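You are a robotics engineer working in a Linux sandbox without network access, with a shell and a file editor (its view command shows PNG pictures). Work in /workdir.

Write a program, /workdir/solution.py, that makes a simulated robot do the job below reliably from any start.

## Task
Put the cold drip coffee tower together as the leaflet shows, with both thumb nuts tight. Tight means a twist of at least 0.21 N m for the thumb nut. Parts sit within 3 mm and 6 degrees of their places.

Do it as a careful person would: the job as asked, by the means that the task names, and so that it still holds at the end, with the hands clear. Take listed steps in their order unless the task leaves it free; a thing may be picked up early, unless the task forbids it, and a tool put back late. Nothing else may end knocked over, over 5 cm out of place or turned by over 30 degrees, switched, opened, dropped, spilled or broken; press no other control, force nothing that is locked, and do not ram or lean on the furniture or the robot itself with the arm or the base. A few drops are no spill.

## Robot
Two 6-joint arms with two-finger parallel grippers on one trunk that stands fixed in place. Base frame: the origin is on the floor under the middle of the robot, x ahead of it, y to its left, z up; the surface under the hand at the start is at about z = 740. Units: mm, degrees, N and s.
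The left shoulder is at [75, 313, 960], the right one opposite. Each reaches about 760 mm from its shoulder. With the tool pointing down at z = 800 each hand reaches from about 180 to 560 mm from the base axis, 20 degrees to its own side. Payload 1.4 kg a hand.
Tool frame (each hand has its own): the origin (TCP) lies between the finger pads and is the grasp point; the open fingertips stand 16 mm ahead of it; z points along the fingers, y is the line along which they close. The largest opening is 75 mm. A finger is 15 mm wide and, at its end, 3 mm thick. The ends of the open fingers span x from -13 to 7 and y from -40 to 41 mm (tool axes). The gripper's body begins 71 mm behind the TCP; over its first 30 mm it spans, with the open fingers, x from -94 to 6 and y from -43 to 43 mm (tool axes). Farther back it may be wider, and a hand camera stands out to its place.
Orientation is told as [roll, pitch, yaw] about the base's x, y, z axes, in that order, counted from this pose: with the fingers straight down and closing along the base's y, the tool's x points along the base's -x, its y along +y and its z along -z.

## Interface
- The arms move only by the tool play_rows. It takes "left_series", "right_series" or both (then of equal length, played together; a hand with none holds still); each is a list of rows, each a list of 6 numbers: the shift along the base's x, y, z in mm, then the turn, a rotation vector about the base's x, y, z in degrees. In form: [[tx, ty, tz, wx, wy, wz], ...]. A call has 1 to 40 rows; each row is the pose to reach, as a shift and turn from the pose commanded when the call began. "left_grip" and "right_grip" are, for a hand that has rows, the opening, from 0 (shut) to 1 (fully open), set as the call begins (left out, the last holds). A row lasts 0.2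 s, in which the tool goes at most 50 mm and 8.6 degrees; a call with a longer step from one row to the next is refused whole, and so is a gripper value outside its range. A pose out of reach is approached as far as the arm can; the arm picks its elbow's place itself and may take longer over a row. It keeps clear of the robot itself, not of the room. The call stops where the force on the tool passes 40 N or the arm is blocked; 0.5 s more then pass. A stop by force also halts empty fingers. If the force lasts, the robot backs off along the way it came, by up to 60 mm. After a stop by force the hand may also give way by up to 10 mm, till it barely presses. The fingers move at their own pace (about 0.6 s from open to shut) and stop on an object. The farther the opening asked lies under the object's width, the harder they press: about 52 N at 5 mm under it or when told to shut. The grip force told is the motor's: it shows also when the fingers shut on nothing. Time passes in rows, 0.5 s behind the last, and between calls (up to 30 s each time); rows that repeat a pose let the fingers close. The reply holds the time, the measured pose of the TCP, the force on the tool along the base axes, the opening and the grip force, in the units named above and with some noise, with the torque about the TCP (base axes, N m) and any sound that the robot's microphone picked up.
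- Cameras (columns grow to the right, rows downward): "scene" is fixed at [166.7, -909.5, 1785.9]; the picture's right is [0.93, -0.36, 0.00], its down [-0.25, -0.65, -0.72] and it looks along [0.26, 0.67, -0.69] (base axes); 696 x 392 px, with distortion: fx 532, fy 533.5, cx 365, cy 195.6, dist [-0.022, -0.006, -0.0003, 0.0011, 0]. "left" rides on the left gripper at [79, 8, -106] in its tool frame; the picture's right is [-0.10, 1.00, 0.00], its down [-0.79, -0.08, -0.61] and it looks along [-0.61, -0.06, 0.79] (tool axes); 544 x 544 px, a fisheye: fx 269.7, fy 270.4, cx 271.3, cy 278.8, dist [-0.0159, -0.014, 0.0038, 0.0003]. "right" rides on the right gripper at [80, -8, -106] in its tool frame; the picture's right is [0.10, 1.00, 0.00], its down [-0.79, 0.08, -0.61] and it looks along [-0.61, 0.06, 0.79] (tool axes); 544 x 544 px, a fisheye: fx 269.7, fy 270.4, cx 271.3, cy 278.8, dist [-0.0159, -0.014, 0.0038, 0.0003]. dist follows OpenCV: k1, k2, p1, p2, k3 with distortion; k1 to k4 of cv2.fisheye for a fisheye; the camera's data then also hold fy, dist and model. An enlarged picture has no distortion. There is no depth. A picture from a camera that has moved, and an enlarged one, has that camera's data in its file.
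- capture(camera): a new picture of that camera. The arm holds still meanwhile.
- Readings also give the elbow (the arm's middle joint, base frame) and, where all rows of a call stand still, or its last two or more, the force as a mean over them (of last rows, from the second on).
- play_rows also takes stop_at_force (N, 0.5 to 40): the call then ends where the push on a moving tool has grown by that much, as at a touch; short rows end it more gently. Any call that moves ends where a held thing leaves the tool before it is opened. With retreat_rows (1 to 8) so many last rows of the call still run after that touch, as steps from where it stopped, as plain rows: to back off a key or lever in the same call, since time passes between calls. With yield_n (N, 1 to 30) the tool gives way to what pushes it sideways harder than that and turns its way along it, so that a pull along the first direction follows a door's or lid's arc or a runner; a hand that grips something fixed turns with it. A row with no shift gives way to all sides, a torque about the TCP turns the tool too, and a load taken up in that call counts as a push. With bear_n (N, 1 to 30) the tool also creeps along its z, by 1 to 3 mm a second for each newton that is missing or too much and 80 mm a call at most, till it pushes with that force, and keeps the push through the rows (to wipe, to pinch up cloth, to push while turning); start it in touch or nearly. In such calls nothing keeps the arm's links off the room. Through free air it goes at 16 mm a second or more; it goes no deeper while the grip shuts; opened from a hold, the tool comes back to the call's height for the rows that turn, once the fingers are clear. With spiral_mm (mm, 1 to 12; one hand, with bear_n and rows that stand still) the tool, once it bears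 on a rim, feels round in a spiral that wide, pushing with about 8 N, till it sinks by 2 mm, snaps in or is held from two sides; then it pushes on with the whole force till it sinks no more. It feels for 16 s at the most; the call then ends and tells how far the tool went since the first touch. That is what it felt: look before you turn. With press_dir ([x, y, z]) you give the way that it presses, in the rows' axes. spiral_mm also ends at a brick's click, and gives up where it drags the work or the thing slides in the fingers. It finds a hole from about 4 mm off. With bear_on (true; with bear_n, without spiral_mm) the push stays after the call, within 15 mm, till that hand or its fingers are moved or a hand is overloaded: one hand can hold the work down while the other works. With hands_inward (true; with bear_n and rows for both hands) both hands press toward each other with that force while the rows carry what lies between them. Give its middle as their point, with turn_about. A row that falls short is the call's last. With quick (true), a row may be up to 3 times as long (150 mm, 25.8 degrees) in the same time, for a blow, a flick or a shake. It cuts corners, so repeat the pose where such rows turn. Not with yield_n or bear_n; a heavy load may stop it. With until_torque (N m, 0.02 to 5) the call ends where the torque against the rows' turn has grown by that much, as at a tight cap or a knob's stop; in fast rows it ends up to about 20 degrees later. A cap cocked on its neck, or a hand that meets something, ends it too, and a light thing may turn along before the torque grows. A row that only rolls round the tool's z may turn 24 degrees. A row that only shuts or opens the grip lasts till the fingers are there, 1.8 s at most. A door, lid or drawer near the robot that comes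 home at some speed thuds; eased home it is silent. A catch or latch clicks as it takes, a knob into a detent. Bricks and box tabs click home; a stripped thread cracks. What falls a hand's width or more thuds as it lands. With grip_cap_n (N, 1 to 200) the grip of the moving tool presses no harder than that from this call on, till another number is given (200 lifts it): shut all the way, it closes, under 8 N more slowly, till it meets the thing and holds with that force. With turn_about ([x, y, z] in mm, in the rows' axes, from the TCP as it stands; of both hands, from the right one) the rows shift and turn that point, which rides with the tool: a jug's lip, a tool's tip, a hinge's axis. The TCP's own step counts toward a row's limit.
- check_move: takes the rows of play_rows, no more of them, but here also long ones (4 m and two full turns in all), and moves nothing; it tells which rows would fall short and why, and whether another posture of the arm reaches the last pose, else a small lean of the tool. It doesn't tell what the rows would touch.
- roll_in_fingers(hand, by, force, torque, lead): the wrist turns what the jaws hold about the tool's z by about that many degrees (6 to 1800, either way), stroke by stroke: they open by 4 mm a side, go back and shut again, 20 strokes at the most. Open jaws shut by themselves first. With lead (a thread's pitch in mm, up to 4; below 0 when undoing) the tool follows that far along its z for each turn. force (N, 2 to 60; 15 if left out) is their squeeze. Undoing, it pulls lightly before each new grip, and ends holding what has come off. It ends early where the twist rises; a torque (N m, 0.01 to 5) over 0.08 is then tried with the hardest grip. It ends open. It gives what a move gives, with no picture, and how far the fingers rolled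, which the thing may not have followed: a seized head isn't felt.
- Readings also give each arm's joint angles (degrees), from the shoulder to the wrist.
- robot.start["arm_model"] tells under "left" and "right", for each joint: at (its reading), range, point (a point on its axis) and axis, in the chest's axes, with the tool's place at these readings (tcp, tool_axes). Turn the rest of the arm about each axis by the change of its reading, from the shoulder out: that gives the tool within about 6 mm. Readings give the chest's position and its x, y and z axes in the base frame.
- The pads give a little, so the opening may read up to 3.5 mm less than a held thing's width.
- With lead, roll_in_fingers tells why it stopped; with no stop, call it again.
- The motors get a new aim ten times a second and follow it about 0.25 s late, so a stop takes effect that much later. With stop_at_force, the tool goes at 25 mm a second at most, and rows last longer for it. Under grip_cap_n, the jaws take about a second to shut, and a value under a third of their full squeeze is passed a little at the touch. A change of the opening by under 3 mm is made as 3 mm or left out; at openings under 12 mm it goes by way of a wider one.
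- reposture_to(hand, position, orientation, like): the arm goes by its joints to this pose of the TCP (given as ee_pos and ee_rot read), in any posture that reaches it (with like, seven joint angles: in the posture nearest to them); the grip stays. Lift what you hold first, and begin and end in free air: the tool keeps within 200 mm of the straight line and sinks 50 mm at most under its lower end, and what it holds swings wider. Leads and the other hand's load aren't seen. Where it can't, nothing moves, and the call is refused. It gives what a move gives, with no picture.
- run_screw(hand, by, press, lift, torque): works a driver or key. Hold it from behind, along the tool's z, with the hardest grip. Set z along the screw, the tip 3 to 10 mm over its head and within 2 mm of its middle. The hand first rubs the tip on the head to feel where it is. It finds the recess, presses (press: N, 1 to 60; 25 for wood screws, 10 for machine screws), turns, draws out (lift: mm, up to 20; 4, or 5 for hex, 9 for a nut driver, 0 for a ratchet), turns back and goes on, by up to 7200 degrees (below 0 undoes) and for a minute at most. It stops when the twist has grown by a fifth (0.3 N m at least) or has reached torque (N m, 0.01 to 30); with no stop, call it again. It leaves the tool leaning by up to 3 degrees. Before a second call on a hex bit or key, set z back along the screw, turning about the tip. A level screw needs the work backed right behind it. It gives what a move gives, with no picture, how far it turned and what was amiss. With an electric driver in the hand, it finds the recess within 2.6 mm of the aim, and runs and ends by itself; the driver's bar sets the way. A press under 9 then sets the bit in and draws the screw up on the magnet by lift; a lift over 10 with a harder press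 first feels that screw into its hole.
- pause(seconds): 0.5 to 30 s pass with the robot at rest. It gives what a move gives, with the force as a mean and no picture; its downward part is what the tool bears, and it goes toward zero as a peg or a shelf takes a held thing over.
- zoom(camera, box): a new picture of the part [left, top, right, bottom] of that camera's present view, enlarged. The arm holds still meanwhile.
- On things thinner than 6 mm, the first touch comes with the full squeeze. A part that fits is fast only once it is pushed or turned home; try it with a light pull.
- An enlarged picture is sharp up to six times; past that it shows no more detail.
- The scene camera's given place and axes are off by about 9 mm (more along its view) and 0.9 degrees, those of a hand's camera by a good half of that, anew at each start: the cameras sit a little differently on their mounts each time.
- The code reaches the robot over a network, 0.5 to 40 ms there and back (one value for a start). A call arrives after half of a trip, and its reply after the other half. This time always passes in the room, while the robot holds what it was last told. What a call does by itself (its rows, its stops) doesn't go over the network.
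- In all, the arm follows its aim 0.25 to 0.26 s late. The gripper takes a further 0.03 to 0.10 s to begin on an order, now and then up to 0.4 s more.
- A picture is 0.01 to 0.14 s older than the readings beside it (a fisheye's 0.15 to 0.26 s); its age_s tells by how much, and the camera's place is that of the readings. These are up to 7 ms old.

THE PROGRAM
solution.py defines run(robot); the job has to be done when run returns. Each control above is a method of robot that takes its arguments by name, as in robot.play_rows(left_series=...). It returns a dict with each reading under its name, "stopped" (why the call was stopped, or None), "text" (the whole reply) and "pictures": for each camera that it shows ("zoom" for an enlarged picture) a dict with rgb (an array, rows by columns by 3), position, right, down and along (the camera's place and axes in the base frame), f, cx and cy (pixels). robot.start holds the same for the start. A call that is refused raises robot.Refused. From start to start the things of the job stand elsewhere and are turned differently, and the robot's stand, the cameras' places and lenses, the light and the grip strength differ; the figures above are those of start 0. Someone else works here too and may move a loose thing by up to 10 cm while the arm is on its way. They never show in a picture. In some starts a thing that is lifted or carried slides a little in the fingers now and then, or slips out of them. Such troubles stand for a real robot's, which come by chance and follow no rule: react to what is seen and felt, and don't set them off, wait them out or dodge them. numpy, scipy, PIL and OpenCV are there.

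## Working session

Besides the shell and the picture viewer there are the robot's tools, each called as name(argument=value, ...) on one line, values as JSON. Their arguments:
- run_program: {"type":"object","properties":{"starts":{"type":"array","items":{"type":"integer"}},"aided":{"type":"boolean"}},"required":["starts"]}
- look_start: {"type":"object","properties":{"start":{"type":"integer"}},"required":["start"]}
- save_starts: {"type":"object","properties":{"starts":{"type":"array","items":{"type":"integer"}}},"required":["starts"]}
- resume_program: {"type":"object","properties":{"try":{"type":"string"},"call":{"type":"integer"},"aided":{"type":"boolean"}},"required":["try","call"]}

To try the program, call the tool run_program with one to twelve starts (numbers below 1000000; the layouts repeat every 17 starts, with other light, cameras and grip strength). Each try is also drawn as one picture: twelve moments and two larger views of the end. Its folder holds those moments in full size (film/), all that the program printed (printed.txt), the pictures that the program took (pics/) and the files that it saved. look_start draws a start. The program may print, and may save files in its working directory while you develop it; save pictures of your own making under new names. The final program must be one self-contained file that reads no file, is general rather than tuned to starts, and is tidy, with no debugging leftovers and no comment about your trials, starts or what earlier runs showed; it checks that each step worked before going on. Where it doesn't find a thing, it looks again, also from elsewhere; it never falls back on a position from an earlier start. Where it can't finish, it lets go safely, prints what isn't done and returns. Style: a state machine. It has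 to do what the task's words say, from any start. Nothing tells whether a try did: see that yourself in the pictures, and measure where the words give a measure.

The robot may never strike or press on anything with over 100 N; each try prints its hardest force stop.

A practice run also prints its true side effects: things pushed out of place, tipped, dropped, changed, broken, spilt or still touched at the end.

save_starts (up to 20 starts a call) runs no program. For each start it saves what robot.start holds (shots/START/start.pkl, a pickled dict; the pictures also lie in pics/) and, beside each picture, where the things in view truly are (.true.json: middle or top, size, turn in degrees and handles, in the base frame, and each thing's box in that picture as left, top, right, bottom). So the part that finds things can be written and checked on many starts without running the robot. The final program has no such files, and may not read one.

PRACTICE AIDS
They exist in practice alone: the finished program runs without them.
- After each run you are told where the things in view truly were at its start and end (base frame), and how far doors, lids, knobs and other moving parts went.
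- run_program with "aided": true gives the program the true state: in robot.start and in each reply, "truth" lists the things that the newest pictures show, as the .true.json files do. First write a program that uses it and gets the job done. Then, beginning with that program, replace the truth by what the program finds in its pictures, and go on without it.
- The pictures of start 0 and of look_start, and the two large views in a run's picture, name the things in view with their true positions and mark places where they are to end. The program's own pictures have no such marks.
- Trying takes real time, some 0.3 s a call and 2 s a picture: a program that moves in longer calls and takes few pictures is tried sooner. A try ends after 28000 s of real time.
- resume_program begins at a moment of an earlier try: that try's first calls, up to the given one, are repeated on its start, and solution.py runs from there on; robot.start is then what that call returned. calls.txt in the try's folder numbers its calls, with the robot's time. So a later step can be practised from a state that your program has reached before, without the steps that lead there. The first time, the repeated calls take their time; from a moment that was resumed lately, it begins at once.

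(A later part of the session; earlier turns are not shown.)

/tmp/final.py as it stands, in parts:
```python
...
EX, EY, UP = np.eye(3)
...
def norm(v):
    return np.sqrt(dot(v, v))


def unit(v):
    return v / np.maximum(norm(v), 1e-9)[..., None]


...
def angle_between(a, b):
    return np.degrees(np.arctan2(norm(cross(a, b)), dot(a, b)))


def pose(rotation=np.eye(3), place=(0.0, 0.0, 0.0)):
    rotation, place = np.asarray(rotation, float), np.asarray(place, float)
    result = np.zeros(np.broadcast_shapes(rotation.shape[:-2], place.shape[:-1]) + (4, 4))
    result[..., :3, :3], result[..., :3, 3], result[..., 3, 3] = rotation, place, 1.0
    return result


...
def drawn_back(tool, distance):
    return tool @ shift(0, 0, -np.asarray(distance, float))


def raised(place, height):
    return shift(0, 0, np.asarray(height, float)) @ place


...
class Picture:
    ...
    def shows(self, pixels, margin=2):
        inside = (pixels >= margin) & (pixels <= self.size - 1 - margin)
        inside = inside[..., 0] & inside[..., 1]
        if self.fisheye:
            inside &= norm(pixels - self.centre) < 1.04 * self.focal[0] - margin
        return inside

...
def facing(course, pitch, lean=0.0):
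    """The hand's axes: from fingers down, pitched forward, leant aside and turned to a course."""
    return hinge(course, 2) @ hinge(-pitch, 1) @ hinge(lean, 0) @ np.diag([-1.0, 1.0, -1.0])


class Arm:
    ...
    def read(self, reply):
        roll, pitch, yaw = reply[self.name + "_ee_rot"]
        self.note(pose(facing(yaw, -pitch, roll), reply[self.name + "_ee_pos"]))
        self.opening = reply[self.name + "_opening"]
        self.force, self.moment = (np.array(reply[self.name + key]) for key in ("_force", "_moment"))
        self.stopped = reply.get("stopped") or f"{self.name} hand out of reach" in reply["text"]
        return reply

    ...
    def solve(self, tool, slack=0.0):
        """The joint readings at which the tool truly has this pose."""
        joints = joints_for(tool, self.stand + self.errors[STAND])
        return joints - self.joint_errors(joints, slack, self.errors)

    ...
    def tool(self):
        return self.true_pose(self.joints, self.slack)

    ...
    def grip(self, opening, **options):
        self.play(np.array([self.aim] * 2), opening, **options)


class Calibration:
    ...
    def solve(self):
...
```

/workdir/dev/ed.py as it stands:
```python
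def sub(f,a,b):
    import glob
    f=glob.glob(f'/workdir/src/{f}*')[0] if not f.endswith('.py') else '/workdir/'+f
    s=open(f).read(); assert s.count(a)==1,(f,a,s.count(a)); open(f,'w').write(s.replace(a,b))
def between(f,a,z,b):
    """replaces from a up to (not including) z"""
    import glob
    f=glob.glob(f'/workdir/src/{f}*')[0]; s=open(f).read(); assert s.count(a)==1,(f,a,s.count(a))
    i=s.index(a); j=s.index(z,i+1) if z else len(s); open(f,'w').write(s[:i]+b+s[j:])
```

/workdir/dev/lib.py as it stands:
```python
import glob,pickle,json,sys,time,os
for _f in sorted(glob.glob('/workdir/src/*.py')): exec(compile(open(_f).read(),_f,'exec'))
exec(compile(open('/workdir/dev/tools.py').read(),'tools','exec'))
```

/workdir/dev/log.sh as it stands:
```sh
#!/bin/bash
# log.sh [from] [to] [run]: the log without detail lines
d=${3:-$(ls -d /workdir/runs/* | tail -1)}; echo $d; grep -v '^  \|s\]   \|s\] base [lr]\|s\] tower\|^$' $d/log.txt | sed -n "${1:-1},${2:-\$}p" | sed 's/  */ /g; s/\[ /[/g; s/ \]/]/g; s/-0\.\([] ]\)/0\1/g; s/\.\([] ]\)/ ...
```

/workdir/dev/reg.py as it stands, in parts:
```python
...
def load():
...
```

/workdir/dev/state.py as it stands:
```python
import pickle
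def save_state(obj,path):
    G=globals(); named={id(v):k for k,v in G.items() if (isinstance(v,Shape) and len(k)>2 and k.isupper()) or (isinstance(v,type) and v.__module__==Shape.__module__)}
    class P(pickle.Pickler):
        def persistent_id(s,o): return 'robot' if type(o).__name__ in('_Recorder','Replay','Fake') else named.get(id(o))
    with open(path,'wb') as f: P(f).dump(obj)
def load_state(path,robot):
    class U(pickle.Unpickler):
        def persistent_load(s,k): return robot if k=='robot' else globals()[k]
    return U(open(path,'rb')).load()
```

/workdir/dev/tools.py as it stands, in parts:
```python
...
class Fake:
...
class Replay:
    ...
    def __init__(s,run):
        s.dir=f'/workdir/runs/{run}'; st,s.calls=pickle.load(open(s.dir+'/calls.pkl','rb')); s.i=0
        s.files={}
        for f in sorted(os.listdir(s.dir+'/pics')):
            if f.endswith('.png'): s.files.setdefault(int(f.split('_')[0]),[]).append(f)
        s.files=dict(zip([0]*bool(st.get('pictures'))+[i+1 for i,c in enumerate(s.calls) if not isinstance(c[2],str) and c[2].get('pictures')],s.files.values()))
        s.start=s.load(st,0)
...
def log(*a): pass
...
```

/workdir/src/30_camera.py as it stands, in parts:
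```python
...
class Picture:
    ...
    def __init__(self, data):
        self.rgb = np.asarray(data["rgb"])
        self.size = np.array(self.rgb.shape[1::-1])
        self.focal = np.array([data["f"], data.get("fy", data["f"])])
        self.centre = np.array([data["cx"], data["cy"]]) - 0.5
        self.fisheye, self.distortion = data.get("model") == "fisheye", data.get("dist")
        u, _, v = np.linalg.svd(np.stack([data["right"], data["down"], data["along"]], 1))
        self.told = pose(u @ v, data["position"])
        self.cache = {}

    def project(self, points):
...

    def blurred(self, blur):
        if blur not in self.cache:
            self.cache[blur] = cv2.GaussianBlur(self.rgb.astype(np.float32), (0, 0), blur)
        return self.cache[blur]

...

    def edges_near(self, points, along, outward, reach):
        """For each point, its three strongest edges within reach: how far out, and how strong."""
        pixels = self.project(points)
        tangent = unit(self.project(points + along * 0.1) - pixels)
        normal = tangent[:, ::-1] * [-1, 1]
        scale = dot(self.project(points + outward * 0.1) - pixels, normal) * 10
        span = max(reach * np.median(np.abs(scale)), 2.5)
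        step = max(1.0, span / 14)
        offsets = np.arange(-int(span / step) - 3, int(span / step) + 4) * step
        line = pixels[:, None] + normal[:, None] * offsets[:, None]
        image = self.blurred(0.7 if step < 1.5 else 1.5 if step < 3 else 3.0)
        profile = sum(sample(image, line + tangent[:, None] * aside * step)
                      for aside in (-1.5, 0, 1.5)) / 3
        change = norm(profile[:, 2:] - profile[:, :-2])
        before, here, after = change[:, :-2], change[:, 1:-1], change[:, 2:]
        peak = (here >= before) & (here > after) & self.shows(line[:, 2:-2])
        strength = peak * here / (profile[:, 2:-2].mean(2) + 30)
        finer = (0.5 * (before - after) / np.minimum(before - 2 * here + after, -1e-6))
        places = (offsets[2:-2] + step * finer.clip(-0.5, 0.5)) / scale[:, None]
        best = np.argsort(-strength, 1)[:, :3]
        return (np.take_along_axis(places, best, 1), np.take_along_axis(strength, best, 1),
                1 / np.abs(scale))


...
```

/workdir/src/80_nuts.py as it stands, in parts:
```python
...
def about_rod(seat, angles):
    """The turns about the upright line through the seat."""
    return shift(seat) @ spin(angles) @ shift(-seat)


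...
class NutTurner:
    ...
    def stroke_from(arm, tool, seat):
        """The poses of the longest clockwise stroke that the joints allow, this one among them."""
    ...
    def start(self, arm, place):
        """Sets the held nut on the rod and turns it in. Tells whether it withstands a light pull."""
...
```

View /workdir/runs/036_start1/film.png

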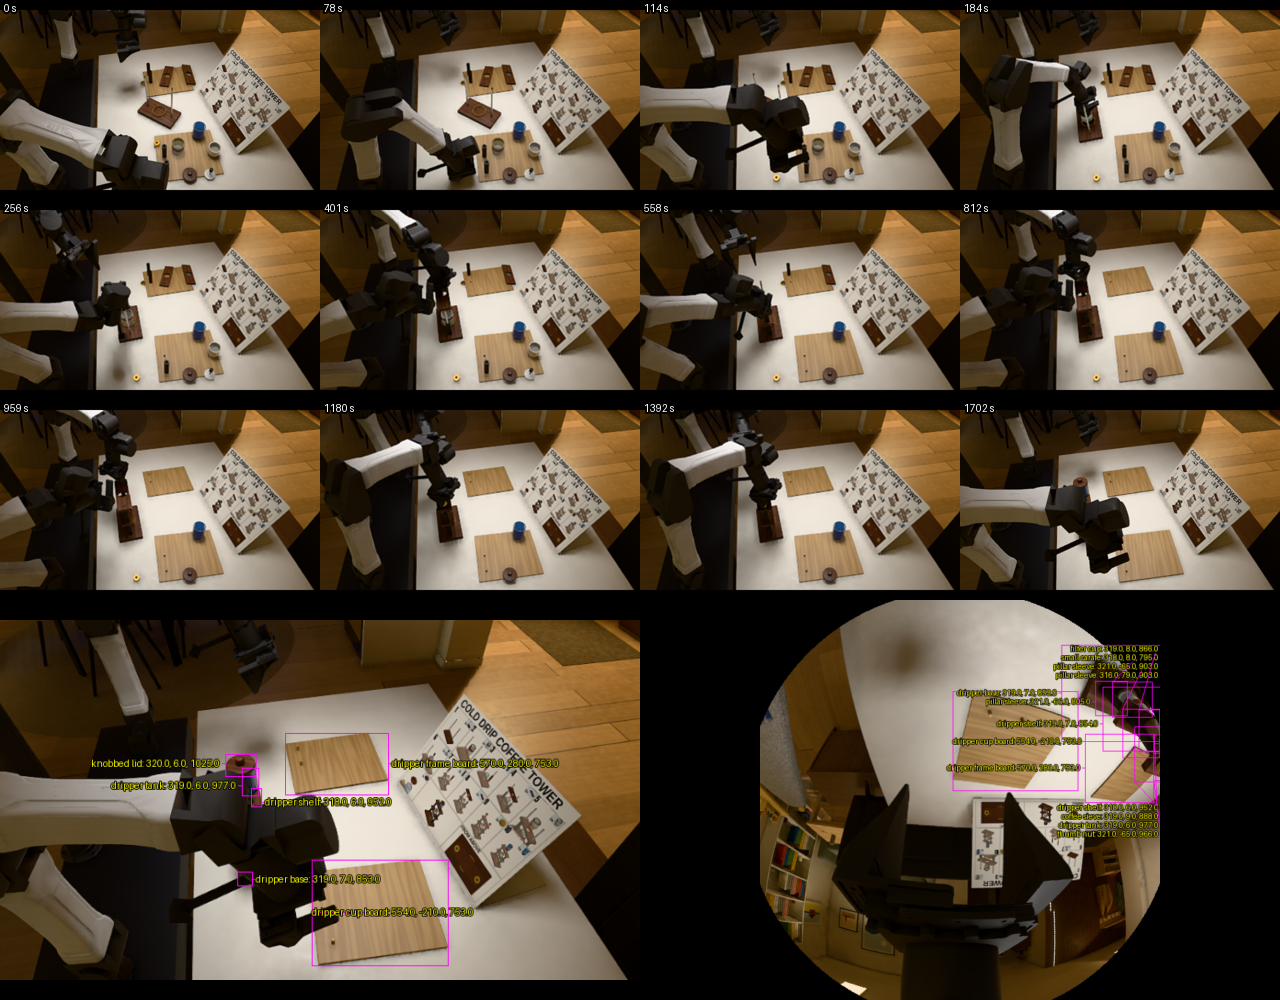

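```bash
cd /workdir && diff runs/036_start1/solution.py solution.py && echo same; dev/log.sh 1 40 runs/036_start1; python3 -c "
from PIL import Image;import glob
for f in sorted(glob.glob('runs/036_start1/pics/*.png'))[:12]: print(f,Image.open(f).size)"; ls runs/036_start1/pics/*.png | wc -l;  ls runs/036_start1/pics/ | sed -n '160,200p' | tr '\n' ' '
```

```text
same
runs/036_start1
[0 0s] -- SURVEY
[9 5s] fingers left 0.88 [-0.1 -1 -4.7 -0.1 0.5 -0.5]
[9 5s] search base left 0.69
[47 15s] search base left 0.64
[55 20s] fingers right 0.86 [6.6 -0.1 0.8 0 0 0.1]
[55 20s] search base right 0.74
[92 29s] search base right 0.77
[95 29s] found carafe 0.55 [522.5 -183 783] 0.03 -36.44
[95 29s] found tank 0.64 [632.2 -129.2 792.6] 0.06 -121.44
[95 29s] found shelf 0.81 [573.2 316.3 756.8] 0.34 171.29
[95 29s] found shelf 0.8 [706.8 307.5 755] 12.12 0.7
[95 29s] found sleeve 0.81 [470.2 285.3 793.1] 0.18 -146.41
[95 29s] found sleeve 0.75 [455 -266.9 792.5] 0.5 -165.49
[95 29s] found sleeve 0.75 [469.2 354.7 794.2] 0.33 145.94
[95 29s] found sleeve 0.73 [460 -197 792.1] 0.32 -174.98
[95 29s] found lid 0.76 [542.3 -303.2 765.3] 0.34 -163.3
[95 29s] found thumb nut 0.6 [437.3 -133.8 758.8] 1.86 -154.69
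[95 29s] found thumb nut 0.58 [425.2 284.9 753.4] 14.99 171.07
[95 29s] found sieve 0.75 [624.7 -314.5 770.4] 0.63 3.8
[95 29s] found filter cup 0.64 [671.1 -227.5 781.2] 0.51 30.13
[95 29s] -- CHOOSE
[95 29s] -- TAKE
[95 29s] move thumb nut 15.63 [437.3 -133.8 758.8] 1.86 to [328 -270 740] 0.0 True
[99 64s] take thumb nut right pitch 15.0 0.65 1.0 [0.5 3.7 -3.7 2.6 1.7 -5.8] [22.4 39.1 101.4 29.5 -12.5 -51]
[104 70s] gripped 24.8 [0.4 -0.9 -0.4 -0.2 0.1 -0.1] [0.8 0.6 0 0 0 -0.1]
[105 72s] -- SET_DOWN
[109 76s] held [0.7] [0.75] [-4.9 -0.1 4.1 0.1 -2.5] [0 0 0] 24.8
[113 82s] set down [1.4 -0.2 1.9] [-1.3 0.7 -6.8 -0.2 0.4 0.3]
[116 86s] -- CHOOSE
[116 86s] -- SLIDE_BASE
[116 86s] pull right 1 2.23 [480.6 46.1 136.9] [354.8 114.8 150.7]
[122 90s] near 0.72 0.82 [2.2 3.1 -0.5 0.6 -0.2 0]
[125 95s] gripped 7.8 [1.6 1.4 1.1 -0.2 -0.4 0.5]
[126 99s] pulled [23.7 -12 2.1 0.3 -0.9 -5.6] [4.6 -0.7 -0.3]
[127 101s] pulled [-0.2 -1 1.7 0.2 -1.1 -5.8] [1.3 -4 0.3] 7.8
[129 104s] expected [354.5 113.7] 150.7
[134 113s] -- FIND_BASE
[139 118s] search base left 0.62
[147 123s] search base right 0.72
[152 126s] -- CHOOSE
runs/036_start1/pics/000_left.png (544, 544)
runs/036_start1/pics/000_right.png (544, 544)
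runs/036_start1/pics/000_scene.png (696, 392)
runs/036_start1/pics/008_left.png (544, 544)
runs/036_start1/pics/009_zoom.png (544, 544)
runs/036_start1/pics/010_zoom.png (544, 544)
runs/036_start1/pics/011_zoom.png (544, 544)
runs/036_start1/pics/012_zoom.png (544, 544)
runs/036_start1/pics/013_zoom.png (544, 544)
runs/036_start1/pics/016_left.png (544, 544)
runs/036_start1/pics/017_zoom.png (544, 544)
runs/036_start1/pics/018_zoom.png (544, 544)
841
1001_zoom.png 1014_right.json 1014_right.png 1015_zoom.json 1015_zoom.png 1016_zoom.json 1016_zoom.png 1017_zoom.json 1017_zoom.png 1018_left.json 1018_left.png 1019_zoom.json 1019_zoom.png 1020_zoom.json 1020_zoom.png 1021_zoom.json 1021_zoom.png 1022_zoom.json 1022_zoom.png 1023_zoom.json 1023_zoom.png 103_right.json 103_right.png 1043_right.json 1043_right.png 1044_zoom.json 1044_zoom.png 1045_zoom.json 1045_zoom.png 1046_zoom.json 1046_zoom.png 1047_left.json 1047_left.png 1048_zoom.json 1048_zoom.png 1049_zoom.json 1049_zoom.png 104_zoom.json 104_zoom.png 1050_zoom.json 1050_zoom.png 
```

```bash
cd /workdir && export OMP_NUM_THREADS=1 OPENBLAS_NUM_THREADS=1 && python3 - <<'E'
exec(open('/workdir/dev/ed.py').read())
sub('dev/tools.py',"for f in sorted(os.listdir(s.dir+'/pics')):","for f in sorted(os.listdir(s.dir+'/pics'),key=lambda f:(int(f.split('_')[0]),f)):")
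sub('30',"""        self.told = pose(u @ v, data["position"])
        self.cache = {}
""","""        self.told = pose(u @ v, data["position"])
""")
between('30',"    def blurred(self, blur):","    def edges_near",'''    @lru_cache(maxsize=30)
    def blurred(self, blur):
        return cv2.GaussianBlur(self.rgb.astype(np.float32), (0, 0), blur)

    @lru_cache(maxsize=12)
    def slopes(self, blur):
        """The way across the edge at each pixel, as a vector of twice its angle, less shading."""
        level = np.log(self.blurred(0.8 * blur) + 25)
        x, y = (cv2.Sobel(level, cv2.CV_32F, *order) / 8 for order in ((1, 0), (0, 1)))
        doubled = np.stack([(x * x - y * y).sum(2), (2 * x * y).sum(2)], -1)
        strength = (np.sqrt(norm(doubled)) * blur)[..., None]
        strength[~self.shows(np.indices(self.size).T)] = 0
        field = unit(doubled * 1e8) * strength / (strength + 0.025)
        return field - 0.8 * cv2.GaussianBlur(field, (0, 0), 2 * blur)

''')
E
timeout 500 python3 dev/mem.py 036_start1 130
```

```text
0 ('--', 'SURVEY') 97 96 401 0
95 ('found', 'carafe', np.float64(0.5473405069162323)) 637 541 841 15
95 ('found', 'tank', np.float64(0.6446892214837725)) 637 542 842 20
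95 ('found', 'shelf', np.float64(0.8148189941870392)) 678 594 893 33
95 ('found', 'shelf', np.float64(0.8032854943563559)) 678 594 893 33
95 ('found', 'sleeve', np.float64(0.8096929291859533)) 707 594 894 43
95 ('found', 'sleeve', np.float64(0.7517811757725092)) 707 594 894 43
95 ('found', 'sleeve', np.float64(0.7488974821028612)) 707 594 894 43
95 ('found', 'sleeve', np.float64(0.733849837955674)) 707 594 894 43
95 ('found', 'lid', np.float64(0.7555674226312342)) 708 599 899 51
95 ('found', 'thumb nut', np.float64(0.5991975832404504)) 718 613 912 56
95 ('found', 'thumb nut', np.float64(0.5782195509300019)) 718 613 912 56
95 ('found', 'sieve', np.float64(0.7508822916258442)) 728 619 919 63
95 ('found', 'filter cup', np.float64(0.636116481075862)) 749 640 940 84
95 ('--', 'CHOOSE') 749 640 940 84
95 ('--', 'TAKE') 749 641 940 92
105 ('--', 'SET_DOWN') 749 641 940 92
116 ('--', 'CHOOSE') 749 641 940 92
116 ('--', 'SLIDE_BASE') 749 641 940 92
134 ('--', 'FIND_BASE') 749 668 967 93
```

```bash
cd /workdir && for r in 1 6 3; do echo == $r; grep -n "START_NUT" -A13 runs/036_start$r/log.txt | grep -v "tower\|base \|over\|--$" | sed 's/  */ /g; s/\[ /[/g; s/ \]/]/g' | cut -c1-150 | cut -d- -f2-; done
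```

```text
== 1
- START_NUT
[955 763s] nut down 11 [1.5 -0.5 12.9] [-0.5 -1.5 -1.9 -0. -0.1 -0.1] [2.6 -2.9 1.2]
[956 764s] nut down 8 [-1.2 -0.9 12.] [-1.4 -0.4 -3.9 0.2 0.1 -0.] [0.4 0.1 -0.4]
[957 766s] nut down 5 [-0.4 0.8 7.6] [-0.4 0. -2.6 0.5 0.1 0.1] [1.8 -2. 1.7]
[958 767s] nut down 2 [-0.4 0.8 7.4] [0.5 0.6 -5.5 0.8 0.1 0.1] [0.9 -0.7 2.9]
[959 771s] first 165 [1.4 0.1 7.3] [0.6 -1.3 -5.2 0.4 0.1 -0.4] [-1.1 1. -0.1] [-22. -15. 4.]
[960 775s] first 165 [1.9 0.1 7.] [0.5 -1.8 -4.9 0.4 -0. -0.6] [-2. 2.6 0.6] [-25. 6. 5.]
[961 779s] first 165 [1.6 -0.3 6.7] [-0.5 -1.8 -4.8 0.5 0.1 -0.9] [0.3 1.4 0.3] [-5. 29. 2.]
[962 783s] first 165 [0.9 -1.6 6.7] [-1.7 -1.2 -4.9 0.6 0.4 -0.8] [-0.3 1.2 -0.1] [-2. 28. 3.]
[963 784s] pulled 1.28 [-0.9 0.9 -8.9]
[965 787s] -- CHECK
- START_NUT
[1180 1162s] nut down 11 [1.4 0.3 10.2] [0.4 -1.4 0.8 0.2 -0.1 -0.3] [1.4 1.9 0.]
[1181 1163s] nut down 8 [-0.7 -0.3 8.3] [0.2 -0.7 -0.2 0.2 0.1 0.] [1.7 1. 1.]
[1182 1164s] nut down 5 [-0.6 -0.2 7.9] [0.4 -0.2 -2.7 0. 0.6 0.] [0.7 0.8 1.]
[1183 1165s] nut down 2 [-0.5 -0.2 7.7] [0.5 0.2 -5.6 -0.2 1. -0.] [-0.2 -0.3 1.3]
[1184 1169s] first 144 [-0.4 0.7 8.] [1.4 0.2 -5.7 -0.3 0.9 -0.3] [-1.4 -1.5 2.7] [-14. 0. 3.]
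[1185 1172s] first 144 [-0.3 1.2 7.8] [1.8 0.2 -5.6 -0.4 0.8 -0.7] [-1.1 -1. 1.8] [-8. 10. 2.]
[1186 1176s] first 144 [0.3 1.2 8.] [1.7 -0.5 -5.8 -0.5 0.6 -0.6] [-0.1 -1.3 1.6] [-2. 14. 1.]
[1187 1180s] first 144 [1. 0.6 8.] [1.1 -1.1 -5.8 -0.6 0.7 -0.3] [-3.2 -4.1 0.3] [10. 3. 2.]
[1188 1182s] pulled 8.15 [-0.2 -0.9 -1.3]
[1188 1182s] SETBACK Setback('the thumb nut has not caught the thread') 
[1188 1182s] -- RECOVER
[1191 1184s] -- CHOOSE
[1191 1184s] -- LINE_UP
- START_NUT
[1235 1210s] nut down 11 [-0.4 -1.1 10.1] [-1.2 0.6 1. -0. -0.2 0.] [0.6 0.2 -0.2]
[1236 1210s] nut down 8 [-0.2 -0.3 7.4] [-1.5 0.8 0.6 -0.1 -0.3 0.] [2.9 0.2 1.4]
[1237 1211s] nut down 5 [-0.2 -0.3 7.2] [-1.8 1.1 -2.2 -0.1 -0.4 0.] [3.1 2. 4.8]
[1238 1213s] nut down 2 [-0. 0. 7.2] [-1.6 1.3 -5. -0.6 0.1 0.2] [2.6 1.1 4.]
[1239 1217s] first 120 [0.3 0.2 6.6] [-0.1 0.6 -4.4 0.1 0.8 -0.7] [1.7 0.5 3.1] [-2. 12. 3.]
[1240 1220s] first 120 [0.1 0. 6.7] [-0.3 0.8 -4.4 -0.2 0.9 -0.8] [2.2 4.1 2.6] [-19. 2. 2.]
[1241 1224s] first 120 [0.5 0.3 6.2] [-0.1 0.4 -4. 0. 0.9 -0.6] [0.9 2.3 3.3] [-8. -4. 5.]
[1242 1227s] first 120 [0.8 -0.1 6.] [-0.4 0.1 -3.8 -0.1 0.9 -0.8] [0.7 2.4 2.4] [-28. 11. 5.]
[1243 1228s] pulled 1.35 [2.8 0. -3.4]
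[1245 1231s] -- CHECK
== 6
- START_NUT
[925 714s] nut down 11 [-0.3 0.3 11.] [0.4 0.4 0. 0.2 0.2 0.1] [-0.8 -0.3 -0.3]
[926 715s] nut down 8 [0.3 -0.5 8.6] [0.1 -0.1 -0.6 0.5 0.4 -0.] [-1.7 -0.9 -1.3]
[927 716s] nut down 5 [0.6 0. 7.1] [-0.1 -0.5 -1.8 0.6 0.2 -0.1] [1. 0.6 2.4]
[928 718s] nut down 2 [0.4 -0.2 6.6] [-0.1 -0.8 -4.5 0.3 0.6 -0.] [1.5 2.3 5.2]
[929 721s] first 144 [1. -1. 6.7] [-0.8 -0.8 -4.7 -0.5 0.8 -0.3] [1.1 0.3 3.2] [-9. 2. 2.]
[930 725s] first 144 [1. -1.9 6.9] [-2.1 -0.4 -4.9 -0.5 0.8 -0.3] [0.8 -0.3 2.7] [-8. 11. 2.]
[931 729s] first 144 [0. -2.6 6.5] [-2.5 0.7 -4.4 -0.7 1.6 -0.3] [-1.3 -0.8 1.8] [0. 10. 4.]
[932 733s] first 144 [-1.6 -2.4 6.9] [-2.3 2.2 -4.4 -0.4 1.7 -0.1] [-0.5 -2.4 3.] [5. 10. 4.]
[933 734s] pulled 10.14 [2.2 0.8 0.2]
[933 734s] SETBACK Setback('the thumb nut has not caught the thread') 
[933 734s] -- RECOVER
[936 737s] -- CHOOSE
[936 737s] -- LINE_UP
- START_NUT
[990 760s] nut down 11 [-0.8 0.6 9.5] [0.6 0.6 1.5 0.7 -0.2 -0.1] [1.1 1.2 0.1]
[991 762s] nut down 8 [0.2 -0.2 7.3] [0.6 0.5 0.8 0.5 0.2 -0.1] [1.2 2.2 -1.2]
[992 763s] nut down 5 [0.1 -0.2 6.] [0.4 0.5 -1.4 0.2 0.4 -0.2] [-0.1 1.7 0.1]
[993 764s] nut down 2 [0.3 -0.3 5.9] [0.3 0.3 -4.1 -0.2 0.6 -0.1] [-0.6 -0.2 2.4]
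[993 764s] SETBACK ValueError('attempt to get argmin of an empty sequence') Traceback (most recent call last):
 File "solution.py", line 2493, in run
 self.state = getattr(self, self.state.name.lower())()
 ~~~~~~~~~~~~~~~~~~~~~~~~~~~~~~~~~~~~~~^^
 File "solution.py", line 2714, in start_nut
 if not self.turner.start(self.move.arm, self.place):
 ~~~~~~~~~~~~~~~~~^^^^^^^^^^^^^^^^^^^^^^^^^^^
 File "solution.py", line 2351, in start
 tools = tools[norm(difference(tools, arm.tool)).argmin():]
- START_NUT
[1054 808s] nut down 11 [0.2 -0. 10.2] [0. -0.2 0.8 0. 0. -0.1] [2.4 2.2 -0.1]
[1055 809s] nut down 8 [-0.4 0.1 7.1] [0. 0.4 0.9 0.2 -0. -0.1] [-2.5 -1.2 -3.2]
[1056 810s] nut down 5 [-0.2 0. 6.] [0.2 0.5 -1. 0.3 -0. -0.1] [1.6 0.3 1.1]
[1057 811s] nut down 2 [-0.2 -0.2 5.9] [-0. 0.7 -3.8 0.4 0. 0.] [3.4 0.9 2.5]
[1058 815s] first 147 [-0.6 -0.5 5.5] [-0.2 0.3 -3.6 -0.2 0.5 -0.3] [-0.4 -0.1 1.6] [-3. -8. 0.]
[1059 818s] first 147 [-0.6 -0.6 5.3] [-0.2 0.3 -3.4 -0.1 0.6 -0.2] [-0.1 0.3 1.] [6. -1. 4.]
[1060 822s] first 147 [-0.6 -0.9 5.9] [-0.3 0.3 -3.5 0.3 0.8 -0.4] [-0.1 -1.5 1.9] [4. 14. 3.]
[1061 826s] first 147 [-1.3 -1.5 5.9] [-1.4 1.4 -3.5 0.3 0.7 -0.2] [-0.7 -0.1 0.3] [2. 0. 1.]
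[1062 827s] pulled 1.8 [-1.5 -2. -7.4]
[1064 830s] -- CHECK
- START_NUT
[1353 1289s] nut down 11 [1.2 -0.5 11.9] [0. -1.4 -0.7 0.2 0.1 -0.1] [-3. 1.9 -3.]
[1354 1290s] nut down 8 [0.1 -0.4 11.] [-0.1 -1.4 -3. 0.5 0.5 -0.1] [0. -0.3 -0.1]
[1355 1292s] nut down 5 [-0. 0.3 7.8] [-0.2 -0.9 -3.2 0.2 0.5 0.1] [-0.2 -0.4 2.1]
[1356 1293s] nut down 2 [-0.3 -0.8 7.9] [-1.2 -1. -5.9 0.1 0.6 0.1] [1.2 -1.3 2.]
[1357 1297s] first 150 [0.6 -0.9 7.3] [0.3 -0.3 -5.1 0.5 0.4 -0.7] [0.7 -1.8 3.1] [-1. -2. 3.]
[1358 1301s] first 150 [0.5 -0.2 7.2] [0.8 -0.2 -5. 0.6 0.1 -0.8] [0.1 0.4 2.] [-24. 0. 3.]
[1359 1305s] first 150 [1.6 0.3 6.7] [0.8 -0.9 -5. 0.8 0. -0.7] [3.7 -3.2 5.] [-1. 17. 3.]
[1360 1308s] first 150 [2. 0.2 6.5] [0.6 -1.4 -4.6 0.6 0.2 -0.7] [-0.4 0.8 1.4] [11. 26. 3.]
[1361 1310s] pulled 1.37 [0. 0.3 -8.]
[1363 1313s] -- CHECK
== 3
- START_NUT
[1059 792s] nut down 11 [0.6 -0.3 11.2] [-0.2 -0.6 -0.4 0.3 0.1 0.1] [0.6 -0.1 0.2]
[1060 794s] nut down 8 [-0.1 -0.4 7.5] [-0.6 -0.3 0.1 0.8 0.2 0.1] [1. 1. -0.1]
[1061 795s] nut down 5 [-0.5 -1. 6.7] [-1.5 0.3 -1.9 1. 0.2 0.2] [2.5 2. 1.9]
[1062 796s] nut down 2 [0.4 -0. 6.8] [-1.3 0.3 -4.6 0.3 0.6 0.3] [0.9 0.1 2.6]
[1063 800s] first 147 [0.7 -0.1 6.4] [-0.2 -0.3 -4.2 -0.1 -0. -0.3] [0.7 1.2 2.7] [-8. 0. 5.]
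[1064 804s] first 147 [0.2 -0.6 6.2] [-0.6 0.3 -3.9 -0.2 0. -0.4] [-2.1 -1.4 0.8] [1. -19. 5.]
[1065 807s] first 147 [-0.3 -0.6 6.] [-0.7 0.6 -4. -0.2 0.1 -0.3] [-1.6 -1.7 2.3] [5. -12. 4.]
[1066 811s] first 147 [-0.5 -0.2 6.] [-0.3 0.8 -4. -0. 0.2 -0.2] [-2.5 -1.9 -0.9] [26. -16. 4.]
[1067 812s] pulled 2.43 [-2.4 -1.4 -10.]
[1069 815s] -- CHECK
- START_NUT
[1379 1314s] nut down 11 [-0.5 0.3 9.6] [0.4 0.6 1.4 -0.3 0.1 0.2] [-2.3 -0.4 -0.4]
[1380 1315s] nut down 8 [0.1 0.3 8.2] [0.7 0.6 -0.1 -0.6 0.2 0.2] [1. -1.6 0.9]
[1381 1316s] nut down 5 [0. 0.4 7.7] [1.1 0.5 -2.7 -0.3 0.4 0.3] [0.8 -2.5 3.]
[1382 1317s] nut down 2 [-0. 0.3 7.5] [1.5 0.5 -6. 0. 0.7 0.4] [-0.2 -0.4 2.5]
[1383 1321s] first 150 [0.9 0.9 6.9] [1.9 -0.3 -5. 0.1 0.2 -0.7] [-0.6 1.6 1.] [-8. 15. 6.]
[1384 1325s] first 150 [2.4 0.9 6.8] [1.6 -1.8 -4.9 0.2 0.1 -0.5] [1.2 -0.2 2.7] [-18. 12. 4.]
[1385 1329s] first 150 [3.4 0.4 6.7] [0.8 -2.5 -4.8 0.3 0.4 -0.8] [1.5 0.5 2.8] [-6. 39. 4.]
[1386 1332s] first 150 [3.6 -0.6 6.8] [-0. -2.5 -4.8 0.2 1. -0.8] [1.8 -1.2 3.1] [32. 46. 4.]
[1387 1334s] pulled 0.95 [1.2 0.1 -4.9]
[1389 1337s] -- CHECK
```

```bash
cd /workdir && export OMP_NUM_THREADS=1 OPENBLAS_NUM_THREADS=1 && cat > dev/t.py <<'E'
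exec(open('dev/lib.py').read())
job=load_state('runs/036_start6/state_993.pkl',Fake({}))
arm=job.move.arm; print(arm.name,arm.joints,job.move.grip.name,arm.errors[:6], angle_between(arm.tool[:3,2],-UP))
seat=job.place[:3,3]; print(seat)
for pitch in (0,5,10,15,20,25,30,35,45):
    t=about_rod(seat,np.arange(180,-180,-3))@drawn_back(pose(facing(0,pitch),seat+UP*11.5),10)
    s=job.turner.stroke_from(arm,t[0],seat)
    j=arm.solve(t); k=np.abs(j[:,5])<100
    print(pitch,len(s)*3,j[k].min(0),j[k].max(0), arm.solve(raised(t,25))[k].max(0)[3])
E
python3 dev/t.py; grep -n "line up\|held" runs/036_start6/log.txt | sed 's/  */ /g; s/\[ /[/g; s/ \]/]/g' | awk -F'[][ ]' '$2>890 && $2<1060' | cut -c1-170; python3 -c "
import pickle;s=pickle.load(open('shots/0/start.pkl','rb'));print([j['range'] for j in s['arm_model']['left']['joints']] if 'joints' in s['arm_model']['left'] else s['arm_model']['left'])"
```

```text
right [ 43.56  18.7   80.68  78.87  -6.46 -65.4 ] (15, 10.0, 27.5) [ 0.61  0.01 -0.05 -0.6   1.26 -0.51] 5.823245954122671
[328.03 -73.47 957.71]
0 0 [ 32.15  14.88  69.94  78.29  -1.26 -99.42] [46.56 27.73 87.9  83.26 -1.26 99.35] 89.56018218519864
5 0 [ 34.7   16.15  77.15  76.44  -6.26 -98.96] [44.01 22.33 85.55 80.18  3.73 98.9 ] 86.03635360986245
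10 138 [ 37.28  17.14  83.76  69.76 -11.26 -98.61] [41.43 17.2  83.99 81.66  8.73 98.54] 87.55319228156549
15 150 [ 38.84  12.18  82.58  63.16 -16.26 -98.33] [39.87 18.03 90.56 82.71 13.73 98.25] 88.62918430301264
20 156 [ 36.26   7.38  82.03  56.59 -21.26 -98.1 ] [42.46 18.61 96.93 83.32 18.73 98.  ] 89.25291746825091
25 156 [ 33.69   2.74  82.12  50.02 -26.26 -97.92] [ 45.03  18.94 103.13  83.51  23.73  97.79] 89.41819844482653
30 156 [ 31.15  -1.74  82.86  43.43 -31.26 -97.76] [ 47.56  19.03 109.19  83.25  28.74  97.58] 89.12512478289491
35 156 [ 28.66  -6.03  84.2   36.77 -36.26 -97.6 ] [ 50.06  18.89 115.14  82.56  33.73  97.36] 88.37831055921673
45 153 [ 23.88 -13.99  88.59  23.12 -46.26 -97.16] [ 54.83  18.   126.75  79.85  43.72  96.72] 85.53300810544509
459:[900 704s] held [0.7, 0.73] [0.61, 0.63] [-1. 0.6 -0.5 -0.4 0.9] [-0.5 1.5 -0.9] [1.1 -3.1 -1.8] 26.8
460:[900 704s] line up [-3.6 0.8 -17.8 0.3 -1.5 -0.]
465:[913 709s] held [0.72, 0.67] [0.61, 0.63] [0. 0.5 -0.2 1.6 0.2] [-0.5 1.2 -1.] [-0.1 -0. 0.2] 26.8
466:[913 709s] line up [-0.1 0. 0.2 -1.6 0.1 0.]
471:[924 712s] held [0.72, 0.69] [0.61, 0.62] [-0. 0.1 -0.2 -0. 0.] [-0.5 1.2 -0.9] [0. -0.3 0.] 26.8
472:[924 712s] line up [-0.1 0.3 -1.8 -0.2 0.2 0.]
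491:[948 743s] held [0.75, 0.74] [0.6, 0.58] [0.6 -2. -0.1 5. 1.8] [-0.3 0.8 -0.4] [1.2 -3.6 -2.2] 25.1
492:[948 743s] line up [-1.7 1. -16.4 -4.6 -2.3 -0.]
497:[963 750s] held [0.75, 0.65] [0.6, 0.36] [0. 0.3 -0.1 1.1 0.1] [-0.2 0.4 -0.3] [-0.1 -0.1 0.6] 25.1
498:[963 750s] line up [0.9 -0.1 1. -0.9 -0.3 0.]
503:[976 754s] held [0.73, 0.67] [0.6, 0.32] [-0.3 0.7 -0.5 1.8 0.4] [0.1 -0.4 0.4] [0.2 0.9 0.2] 25.1
504:[976 754s] line up [0.5 -0.7 0.5 -1.6 -0.6 -0.]
509:[989 758s] held [0.73, 0.57] [0.6, 0.25] [0. -0.2 0.2 -0.6 0.] [0.1 -0.1 0.1] [-0.2 0.1 0.] 25.1
510:[989 758s] line up [-0.1 0.3 0.2 0.7 -0.1 -0.]
531:[1000 773s] held [0.73] [0.63] [-1.9 -0.5 1.8 -0.5 2.3] [0. 0. 0.] 25.1
543:[1027 796s] held [0.7, 0.72] [0.6, 0.62] [-0.8 0.6 -0.8 -1.1 0.] [0.4 -0.6 0.8] [1.3 -4. -2.5] 25.3
544:[1027 796s] line up [-1.8 0.1 -16.6 0.7 -0.3 -0.]
549:[1041 802s] held [0.72, 0.68] [0.59, 0.6] [0.1 0.1 0.1 1.2 0.2] [0.4 -0.7 0.7] [-0.1 0.2 0.2] 25.3
550:[1041 802s] line up [0.4 -0.3 -0.6 -1.4 -0. 0.]
555:[1053 806s] held [0.7, 0.67] [0.58, 0.63] [0. 0.1 -0.1 0.3 0.1] [-0.4 0.9 -0.6] [0.4 -1.2 -0.6] 25.3
556:[1053 806s] line up [0.2 -0.2 0.9 -0.3 -0.3 -0.]
{'at': [-40.96, 4.29, 0.0, 102.9, 72.52, 90.51, -40.92], 'range': [[-148.0, 173.0], [-88.0, 118.0], [0.0, 0.0], [2.0, 175.0], [-88.0, 88.0], [2.0, 178.0], [-118.0, 118.0]], 'point': [[60.0, 300.0, -40.9], [75.1, 313.1, 0.0], [75.1, 313.1, 0.0], [90.0, 326.0, 263.3], [280.2, 491.1, 248.1], [310.3, 517.2, 174.3], [280.4, 491.7, 138.8]], 'axis': [[0.0, 0.0, -1.0], [-0.6555, 0.7552, 0.0], [0.0, 0.0, 0.0], [-0.6555, 0.7552, 0.0], [-0.6555, 0.7552, 0.0], [0.7552, 0.6555, 0.005], [0.002, -0.0099, 0.9999]], 'slides': [False, False, False, False, False, False, False], 'tcp': [236.1, 493.0, 7.9], 'tool_axes': [[-1.0, -0.0007, 0.002], [-0.0007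, 1.0, 0.01], [-0.002, 0.0099, -0.9999]]}
```

```bash
cd /workdir && cat > dev/at.sh <<'E'
#!/bin/bash
# at.sh run from to [all]: log lines of these calls
f='s\] base [lr]\|s\] tower'; [ -n "$4" ] && f='^$'
awk -F'[][ ]' -v a=$2 -v b=$3 '/^\[[0-9]+ [0-9]+s\]/{n=$2} n>=a && n<=b' /workdir/runs/$1/log.txt | grep -v "$f" | sed 's/  */ /g; s/\[ /[/g; s/ \]/]/g; s/-0\.\([] ]\)/0\1/g; s/\.\([] ]\)/\1/g' | cut -c1-170
E
chmod +x dev/at.sh; dev/at.sh 036_start1 755 830; echo; dev/at.sh 036_start6 850 885; echo;  dev/at.sh 036_start6 1250 1310; echo; dev/at.sh 036_start3 488 530; echo; dev/at.sh 036_start3 1262 1335
```

```text
[757 606s] over [0.82, 0.76] [0.96, 0.93] [0.1 0.2 0 0.4 0.4] [-0.3 -2.2 2.4 0.8 0.1]
[757 606s] check sleeve 0.82 [0 -0.4 0] 0.43
[757 606s] -- CHOOSE
[757 606s] -- DRAG
[757 606s] drag [706.8 307.5 755] [49.0, 88.0] [610.6 306.4 749.1]
[761 613s] take shelf left pitch 49.0 0.78 0.74 [-0.4 3.3 -5.1 0.4 0 -0.3] [-4.2 69 53.1 20.2 -0.4 84.5]
[765 624s] -- CHOOSE
[765 624s] -- SEARCH
[787 635s] found shelf 0.84 [633.8 306.5 750.8] 0.59 -91.59
[787 635s] -- CHOOSE
[787 635s] -- DRAG
[787 635s] drag [633.8 306.5 750.8] [34.0, -75.0] [538.8 305.5 744.8]
[791 643s] take shelf left pitch 34.0 0.81 0.82 [-2.1 -1.7 1.4 -0.1 0.7 0] [5.7 55.1 79.4 10.7 4.9 -70.1]
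[795 653s] -- CHOOSE
[795 653s] -- SEARCH
[817 665s] found shelf 0.83 [557 304.5 751.2] 0.55 -97.98
[817 665s] -- CHOOSE
[817 665s] -- TAKE
[817 665s] move shelf 8.19 [557 304.5 751.2] 0.55 to [321.3 11.1 946] 0.0 False
[821 672s] take shelf left pitch 22.0 0.84 0.99 [-2.2 1.7 1 -0.3 -0.1 0] [2.7 52.6 77.4 33.6 17.6 44.1]
[824 683s] gripped 25.2 [0.5 0.7 1.2 0.2 0.2 -0.1] [-0.6 -0.1 -0.8 0 0.3 -0.1]
[825 685s] -- LINE_UP

[850 632s] down 0 [0.1 -0.9 0.3] [-1 -0.5 -0.3 0 -0.1 -0.1] [-2.3 4.3 -2.6] 24.2
[851 633s] down -4 [-0.4 -0.2 -2.6] [-1.1 -0.1 -1.3 0.3 0 0] [-1.2 2.9 -1.8] 24.2
[852 634s] down -9 [0 -0.2 -7.4] [-1.8 -0.6 -1.6 0.4 0.1 0] [1.5 -3.9 1.2] 24.2
[853 636s] down -14 [0.1 -1 -7.9] [-0.6 0 -6.1 0.3 0.7 0.1] [-0.8 -2.4 2.1] 24.2
[854 638s] down -25 [-0.5 -1 -8.7] [-0.8 -0.1 -16.2 0.9 1.9 -0.3] [-3.4 2.1 5.4] 24.9
[855 640s] down -6.74 [0 0.4 -6.1] [0.4 0.1 -0.6 -0.1 0.1 0.1] [-2 4.2 -2.8] 24.9
[856 649s] stirred [-1.2 0.2 -9] [0.4 0.6 -5.2 0.9 0.4 -0.3]
[857 650s] down -25 [-1.1 -1.2 -11.3] [-0.1 1.3 -13.7 1.4 1.6 -0.7] [-4.5 2.1 4.2] 27.3
[858 653s] down -9.28 [-1.9 0.4 -6.9] [0 1.5 -2.4 1.1 0.1 -0.9] [-0.3 -1.2 1.6] 27.9
[859 662s] stirred [-2.4 -0.1 -10.9] [-0.2 1.4 -5.9 1.7 0.3 -0.9]
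[860 664s] down -25 [-1.8 -1.2 -11.4] [-0.5 1.6 -13.6 1.9 1 -0.8] [-3.1 1.5 5.1] 29.3
[861 666s] down -9.36 [-1.5 -0.6 -9.1] [-0.5 1.3 -0.3 0.8 0.1 -1.1] [-1.5 4 -3.6] 29.3
[862 675s] SETBACK Setback('the shelf has slipped out of the fingers') 
[862 675s] -- RECOVER
[865 679s] -- CHOOSE
[865 679s] -- CHECK
[875 679s] over [0.79, 0.86] [0.92, 0.77] [-0.6 -0.6 0.5 0 0] [0.2 -0.1 -0.4 0.2 -0.1]
[875 679s] check shelf 0.86 [-0.8 0 0] 0.16
[875 679s] -- CHOOSE
[875 679s] -- TAKE
[875 679s] move thumb nut 5.74 [458.3 -162.5 758.6] 3.59 to [328.2 -72.4 958] 0.0 False
[879 685s] take thumb nut right pitch 15.0 0.69 1.0 [-2.8 -0.5 -3 2.1 2.8 -0.1] [19.8 40 99.8 25 3.5 4.7]
[882 689s] gripped 26.8 [-0.1 0.2 0.5 0.1 -0.3 0] [0.1 0.6 0 0.3 0.1 0.1]
[883 691s] -- LINE_UP

[1250 1199s] over [0.69, 0.0] [0.97, 0.0] [1.4 0.7 -1 2.3 0.1] [0 0 0 0 0]
[1250 1199s] check thumb nut 0.69 [0.6 -1.4 -1] 2.33
[1251 1202s] -- CHOOSE
[1251 1202s] -- TAKE
[1251 1202s] move thumb nut 21.59 [453.7 317.8 755.4] 45.8 to [340 270 740] 0.0 True
[1255 1227s] take thumb nut left pitch 0.0 0.72 1.0 [1.7 -0.5 -3.8 -5.9 -0.6 5.1] [3.4 27.5 142.7 -35.5 2.1 -1.4]
[1259 1233s] gripped 25.1 [-0.5 -0.5 -1 0.1 -0.1 0] [1.6 -0.1 0.3 0.2 -0.5 -0.2]
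[1260 1235s] -- SET_DOWN
[1262 1237s] stopped play_rows stopped in row 7 (left hand): the held thing left the tool; the commanded pose is now the measured one
[1262 1237s] SETBACK Setback('the thumb nut has slipped out of the fingers') 
[1262 1237s] -- RECOVER
[1265 1240s] -- CHOOSE
[1265 1240s] -- SEARCH
[1289 1252s] found thumb nut 0.71 [410.6 290.3 747.3] 1.45 -86.93
[1289 1252s] -- CHOOSE
[1289 1252s] -- TAKE
[1289 1252s] move thumb nut 6.32 [410.6 290.3 747.3] 1.45 to [318.1 69.1 958] 0.0 False
[1293 1256s] take thumb nut left pitch 15.0 0.68 1.0 [-1.2 0.4 2 0 -0.1 5.9] [-1.5 31.1 119.2 16.3 6 21.2]
[1296 1260s] gripped 26.8 [-0.1 -0.4 -0.4 0.2 0.1 0.2] [0.2 -1.2 0 -0.1 0 0.3]
[1297 1262s] -- LINE_UP

[491 375s] over [0.9, 0.72] [0.94, 0.93] [0.4 -0.6 -0.2 -1.7 -0.2] [-0.6 -1.5 3.4 0.4 -0.1]
[491 375s] check sleeve 0.9 [-0.5 -0.5 0.5] 0.27
[491 375s] -- CHOOSE
[491 375s] -- TAKE
[491 375s] move shelf 4.26 [487.5 190.7 756.7] 0.21 to [325.2 -21.1 848] 0.0 False
[495 380s] take shelf left pitch 22.0 0.26 0.98 [1.1 -0.7 -3.3 -1.2 0.4 0.6] [-15 38.7 102.6 15.8 5.4 17.5]
[495 380s] SETBACK Setback('the shelf is not where it was') 
[495 380s] -- RECOVER
[496 382s] -- CHOOSE
[496 382s] -- SEARCH
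[518 390s] found shelf 0.81 [435 165.2 754.1] 0.15 -49.24
[518 390s] -- CHOOSE
[518 390s] -- TAKE
[518 390s] move shelf 5.44 [435 165.2 754.1] 0.15 to [325.2 -21.1 848] 0.0 False
[522 395s] take shelf left pitch 12.0 0.83 0.72 [0.4 -0.7 -0.4 -0.2 0.1 -0.1] [-21.5 38.2 103 25.3 0.5 6.6]
[525 404s] gripped 25.9 [0.2 0.3 -0.5 -0.2 0 -0.1] [-0.5 -0.3 0 -0.1 0.1 -0.1]
[526 406s] -- LINE_UP

[1263 1201s] gripped 26.7 [-0.1 1 -3.8 0.4 0.1 0] [7 -0.7 -2.4 -0.1 -1.5 0.5]
[1264 1203s] -- SET_DOWN
[1268 1209s] held [0.64] [0.65] [-7.5 -2.4 -1.3 4 2.3] [0 0 0] 26.7
[1274 1216s] set down [1.1 0.6 -0.8] [-0.9 -1.3 -4.1 0.1 0.3 -0.2]
[1276 1219s] stopped play_rows stopped in row 1 (left hand): the force on the tool passed its limit at 40 N (the readings are from after the stop); the commanded pose is 
[1276 1219s] SETBACK Setback('the left hand was stopped') 
[1276 1219s] -- RECOVER
[1277 1220s] -- CHOOSE
[1277 1220s] -- TAKE
[1277 1220s] move thumb nut 32.66 [403 401.2 746.7] 90.7 to [400 401.3 742.4] 15.0 True
[1282 1243s] take thumb nut left pitch 45.0 0.78 1.0 [-2.5 1.9 6.3 4.7 -2.7 -0.1] [31.2 37.9 114.6 29.3 45.3 97.8]
[1286 1248s] gripped 25.2 [-0.3 0.5 0.6 -0.2 0.4 -0.2] [-0.3 -0.1 -0.4 0 0.4 0.2]
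[1287 1250s] -- SET_DOWN
[1291 1256s] held [0.73] [0.66] [0.7 -0.8 -7.1 -3 0.5] [0 0 0] 25.2
[1297 1263s] set down [0.7 0.5 -4.1] [-0.8 -0.7 -1 0.1 0.1 -0.2]
[1300 1266s] -- CHOOSE
[1300 1266s] -- SEARCH
[1322 1278s] found thumb nut 0.76 [401.7 405.3 746.4] 1.69 -85.06
[1322 1278s] -- CHOOSE
[1322 1278s] -- TAKE
[1322 1278s] move thumb nut 7.35 [401.7 405.3 746.4] 1.69 to [330.3 48.7 958] 0.0 False
[1326 1282s] take thumb nut left pitch 15.0 0.67 1.0 [0.1 -0.4 2.8 -1.7 0 -1.2] [14.7 32.8 115.2 25.7 -16.3 -69.6]
[1330 1287s] gripped 25.2 [0 -0.5 -0.2 0.3 0.1 0.3] [-0.8 -0.3 -0.3 -0.1 0.3 0.3]
[1331 1289s] -- LINE_UP
```

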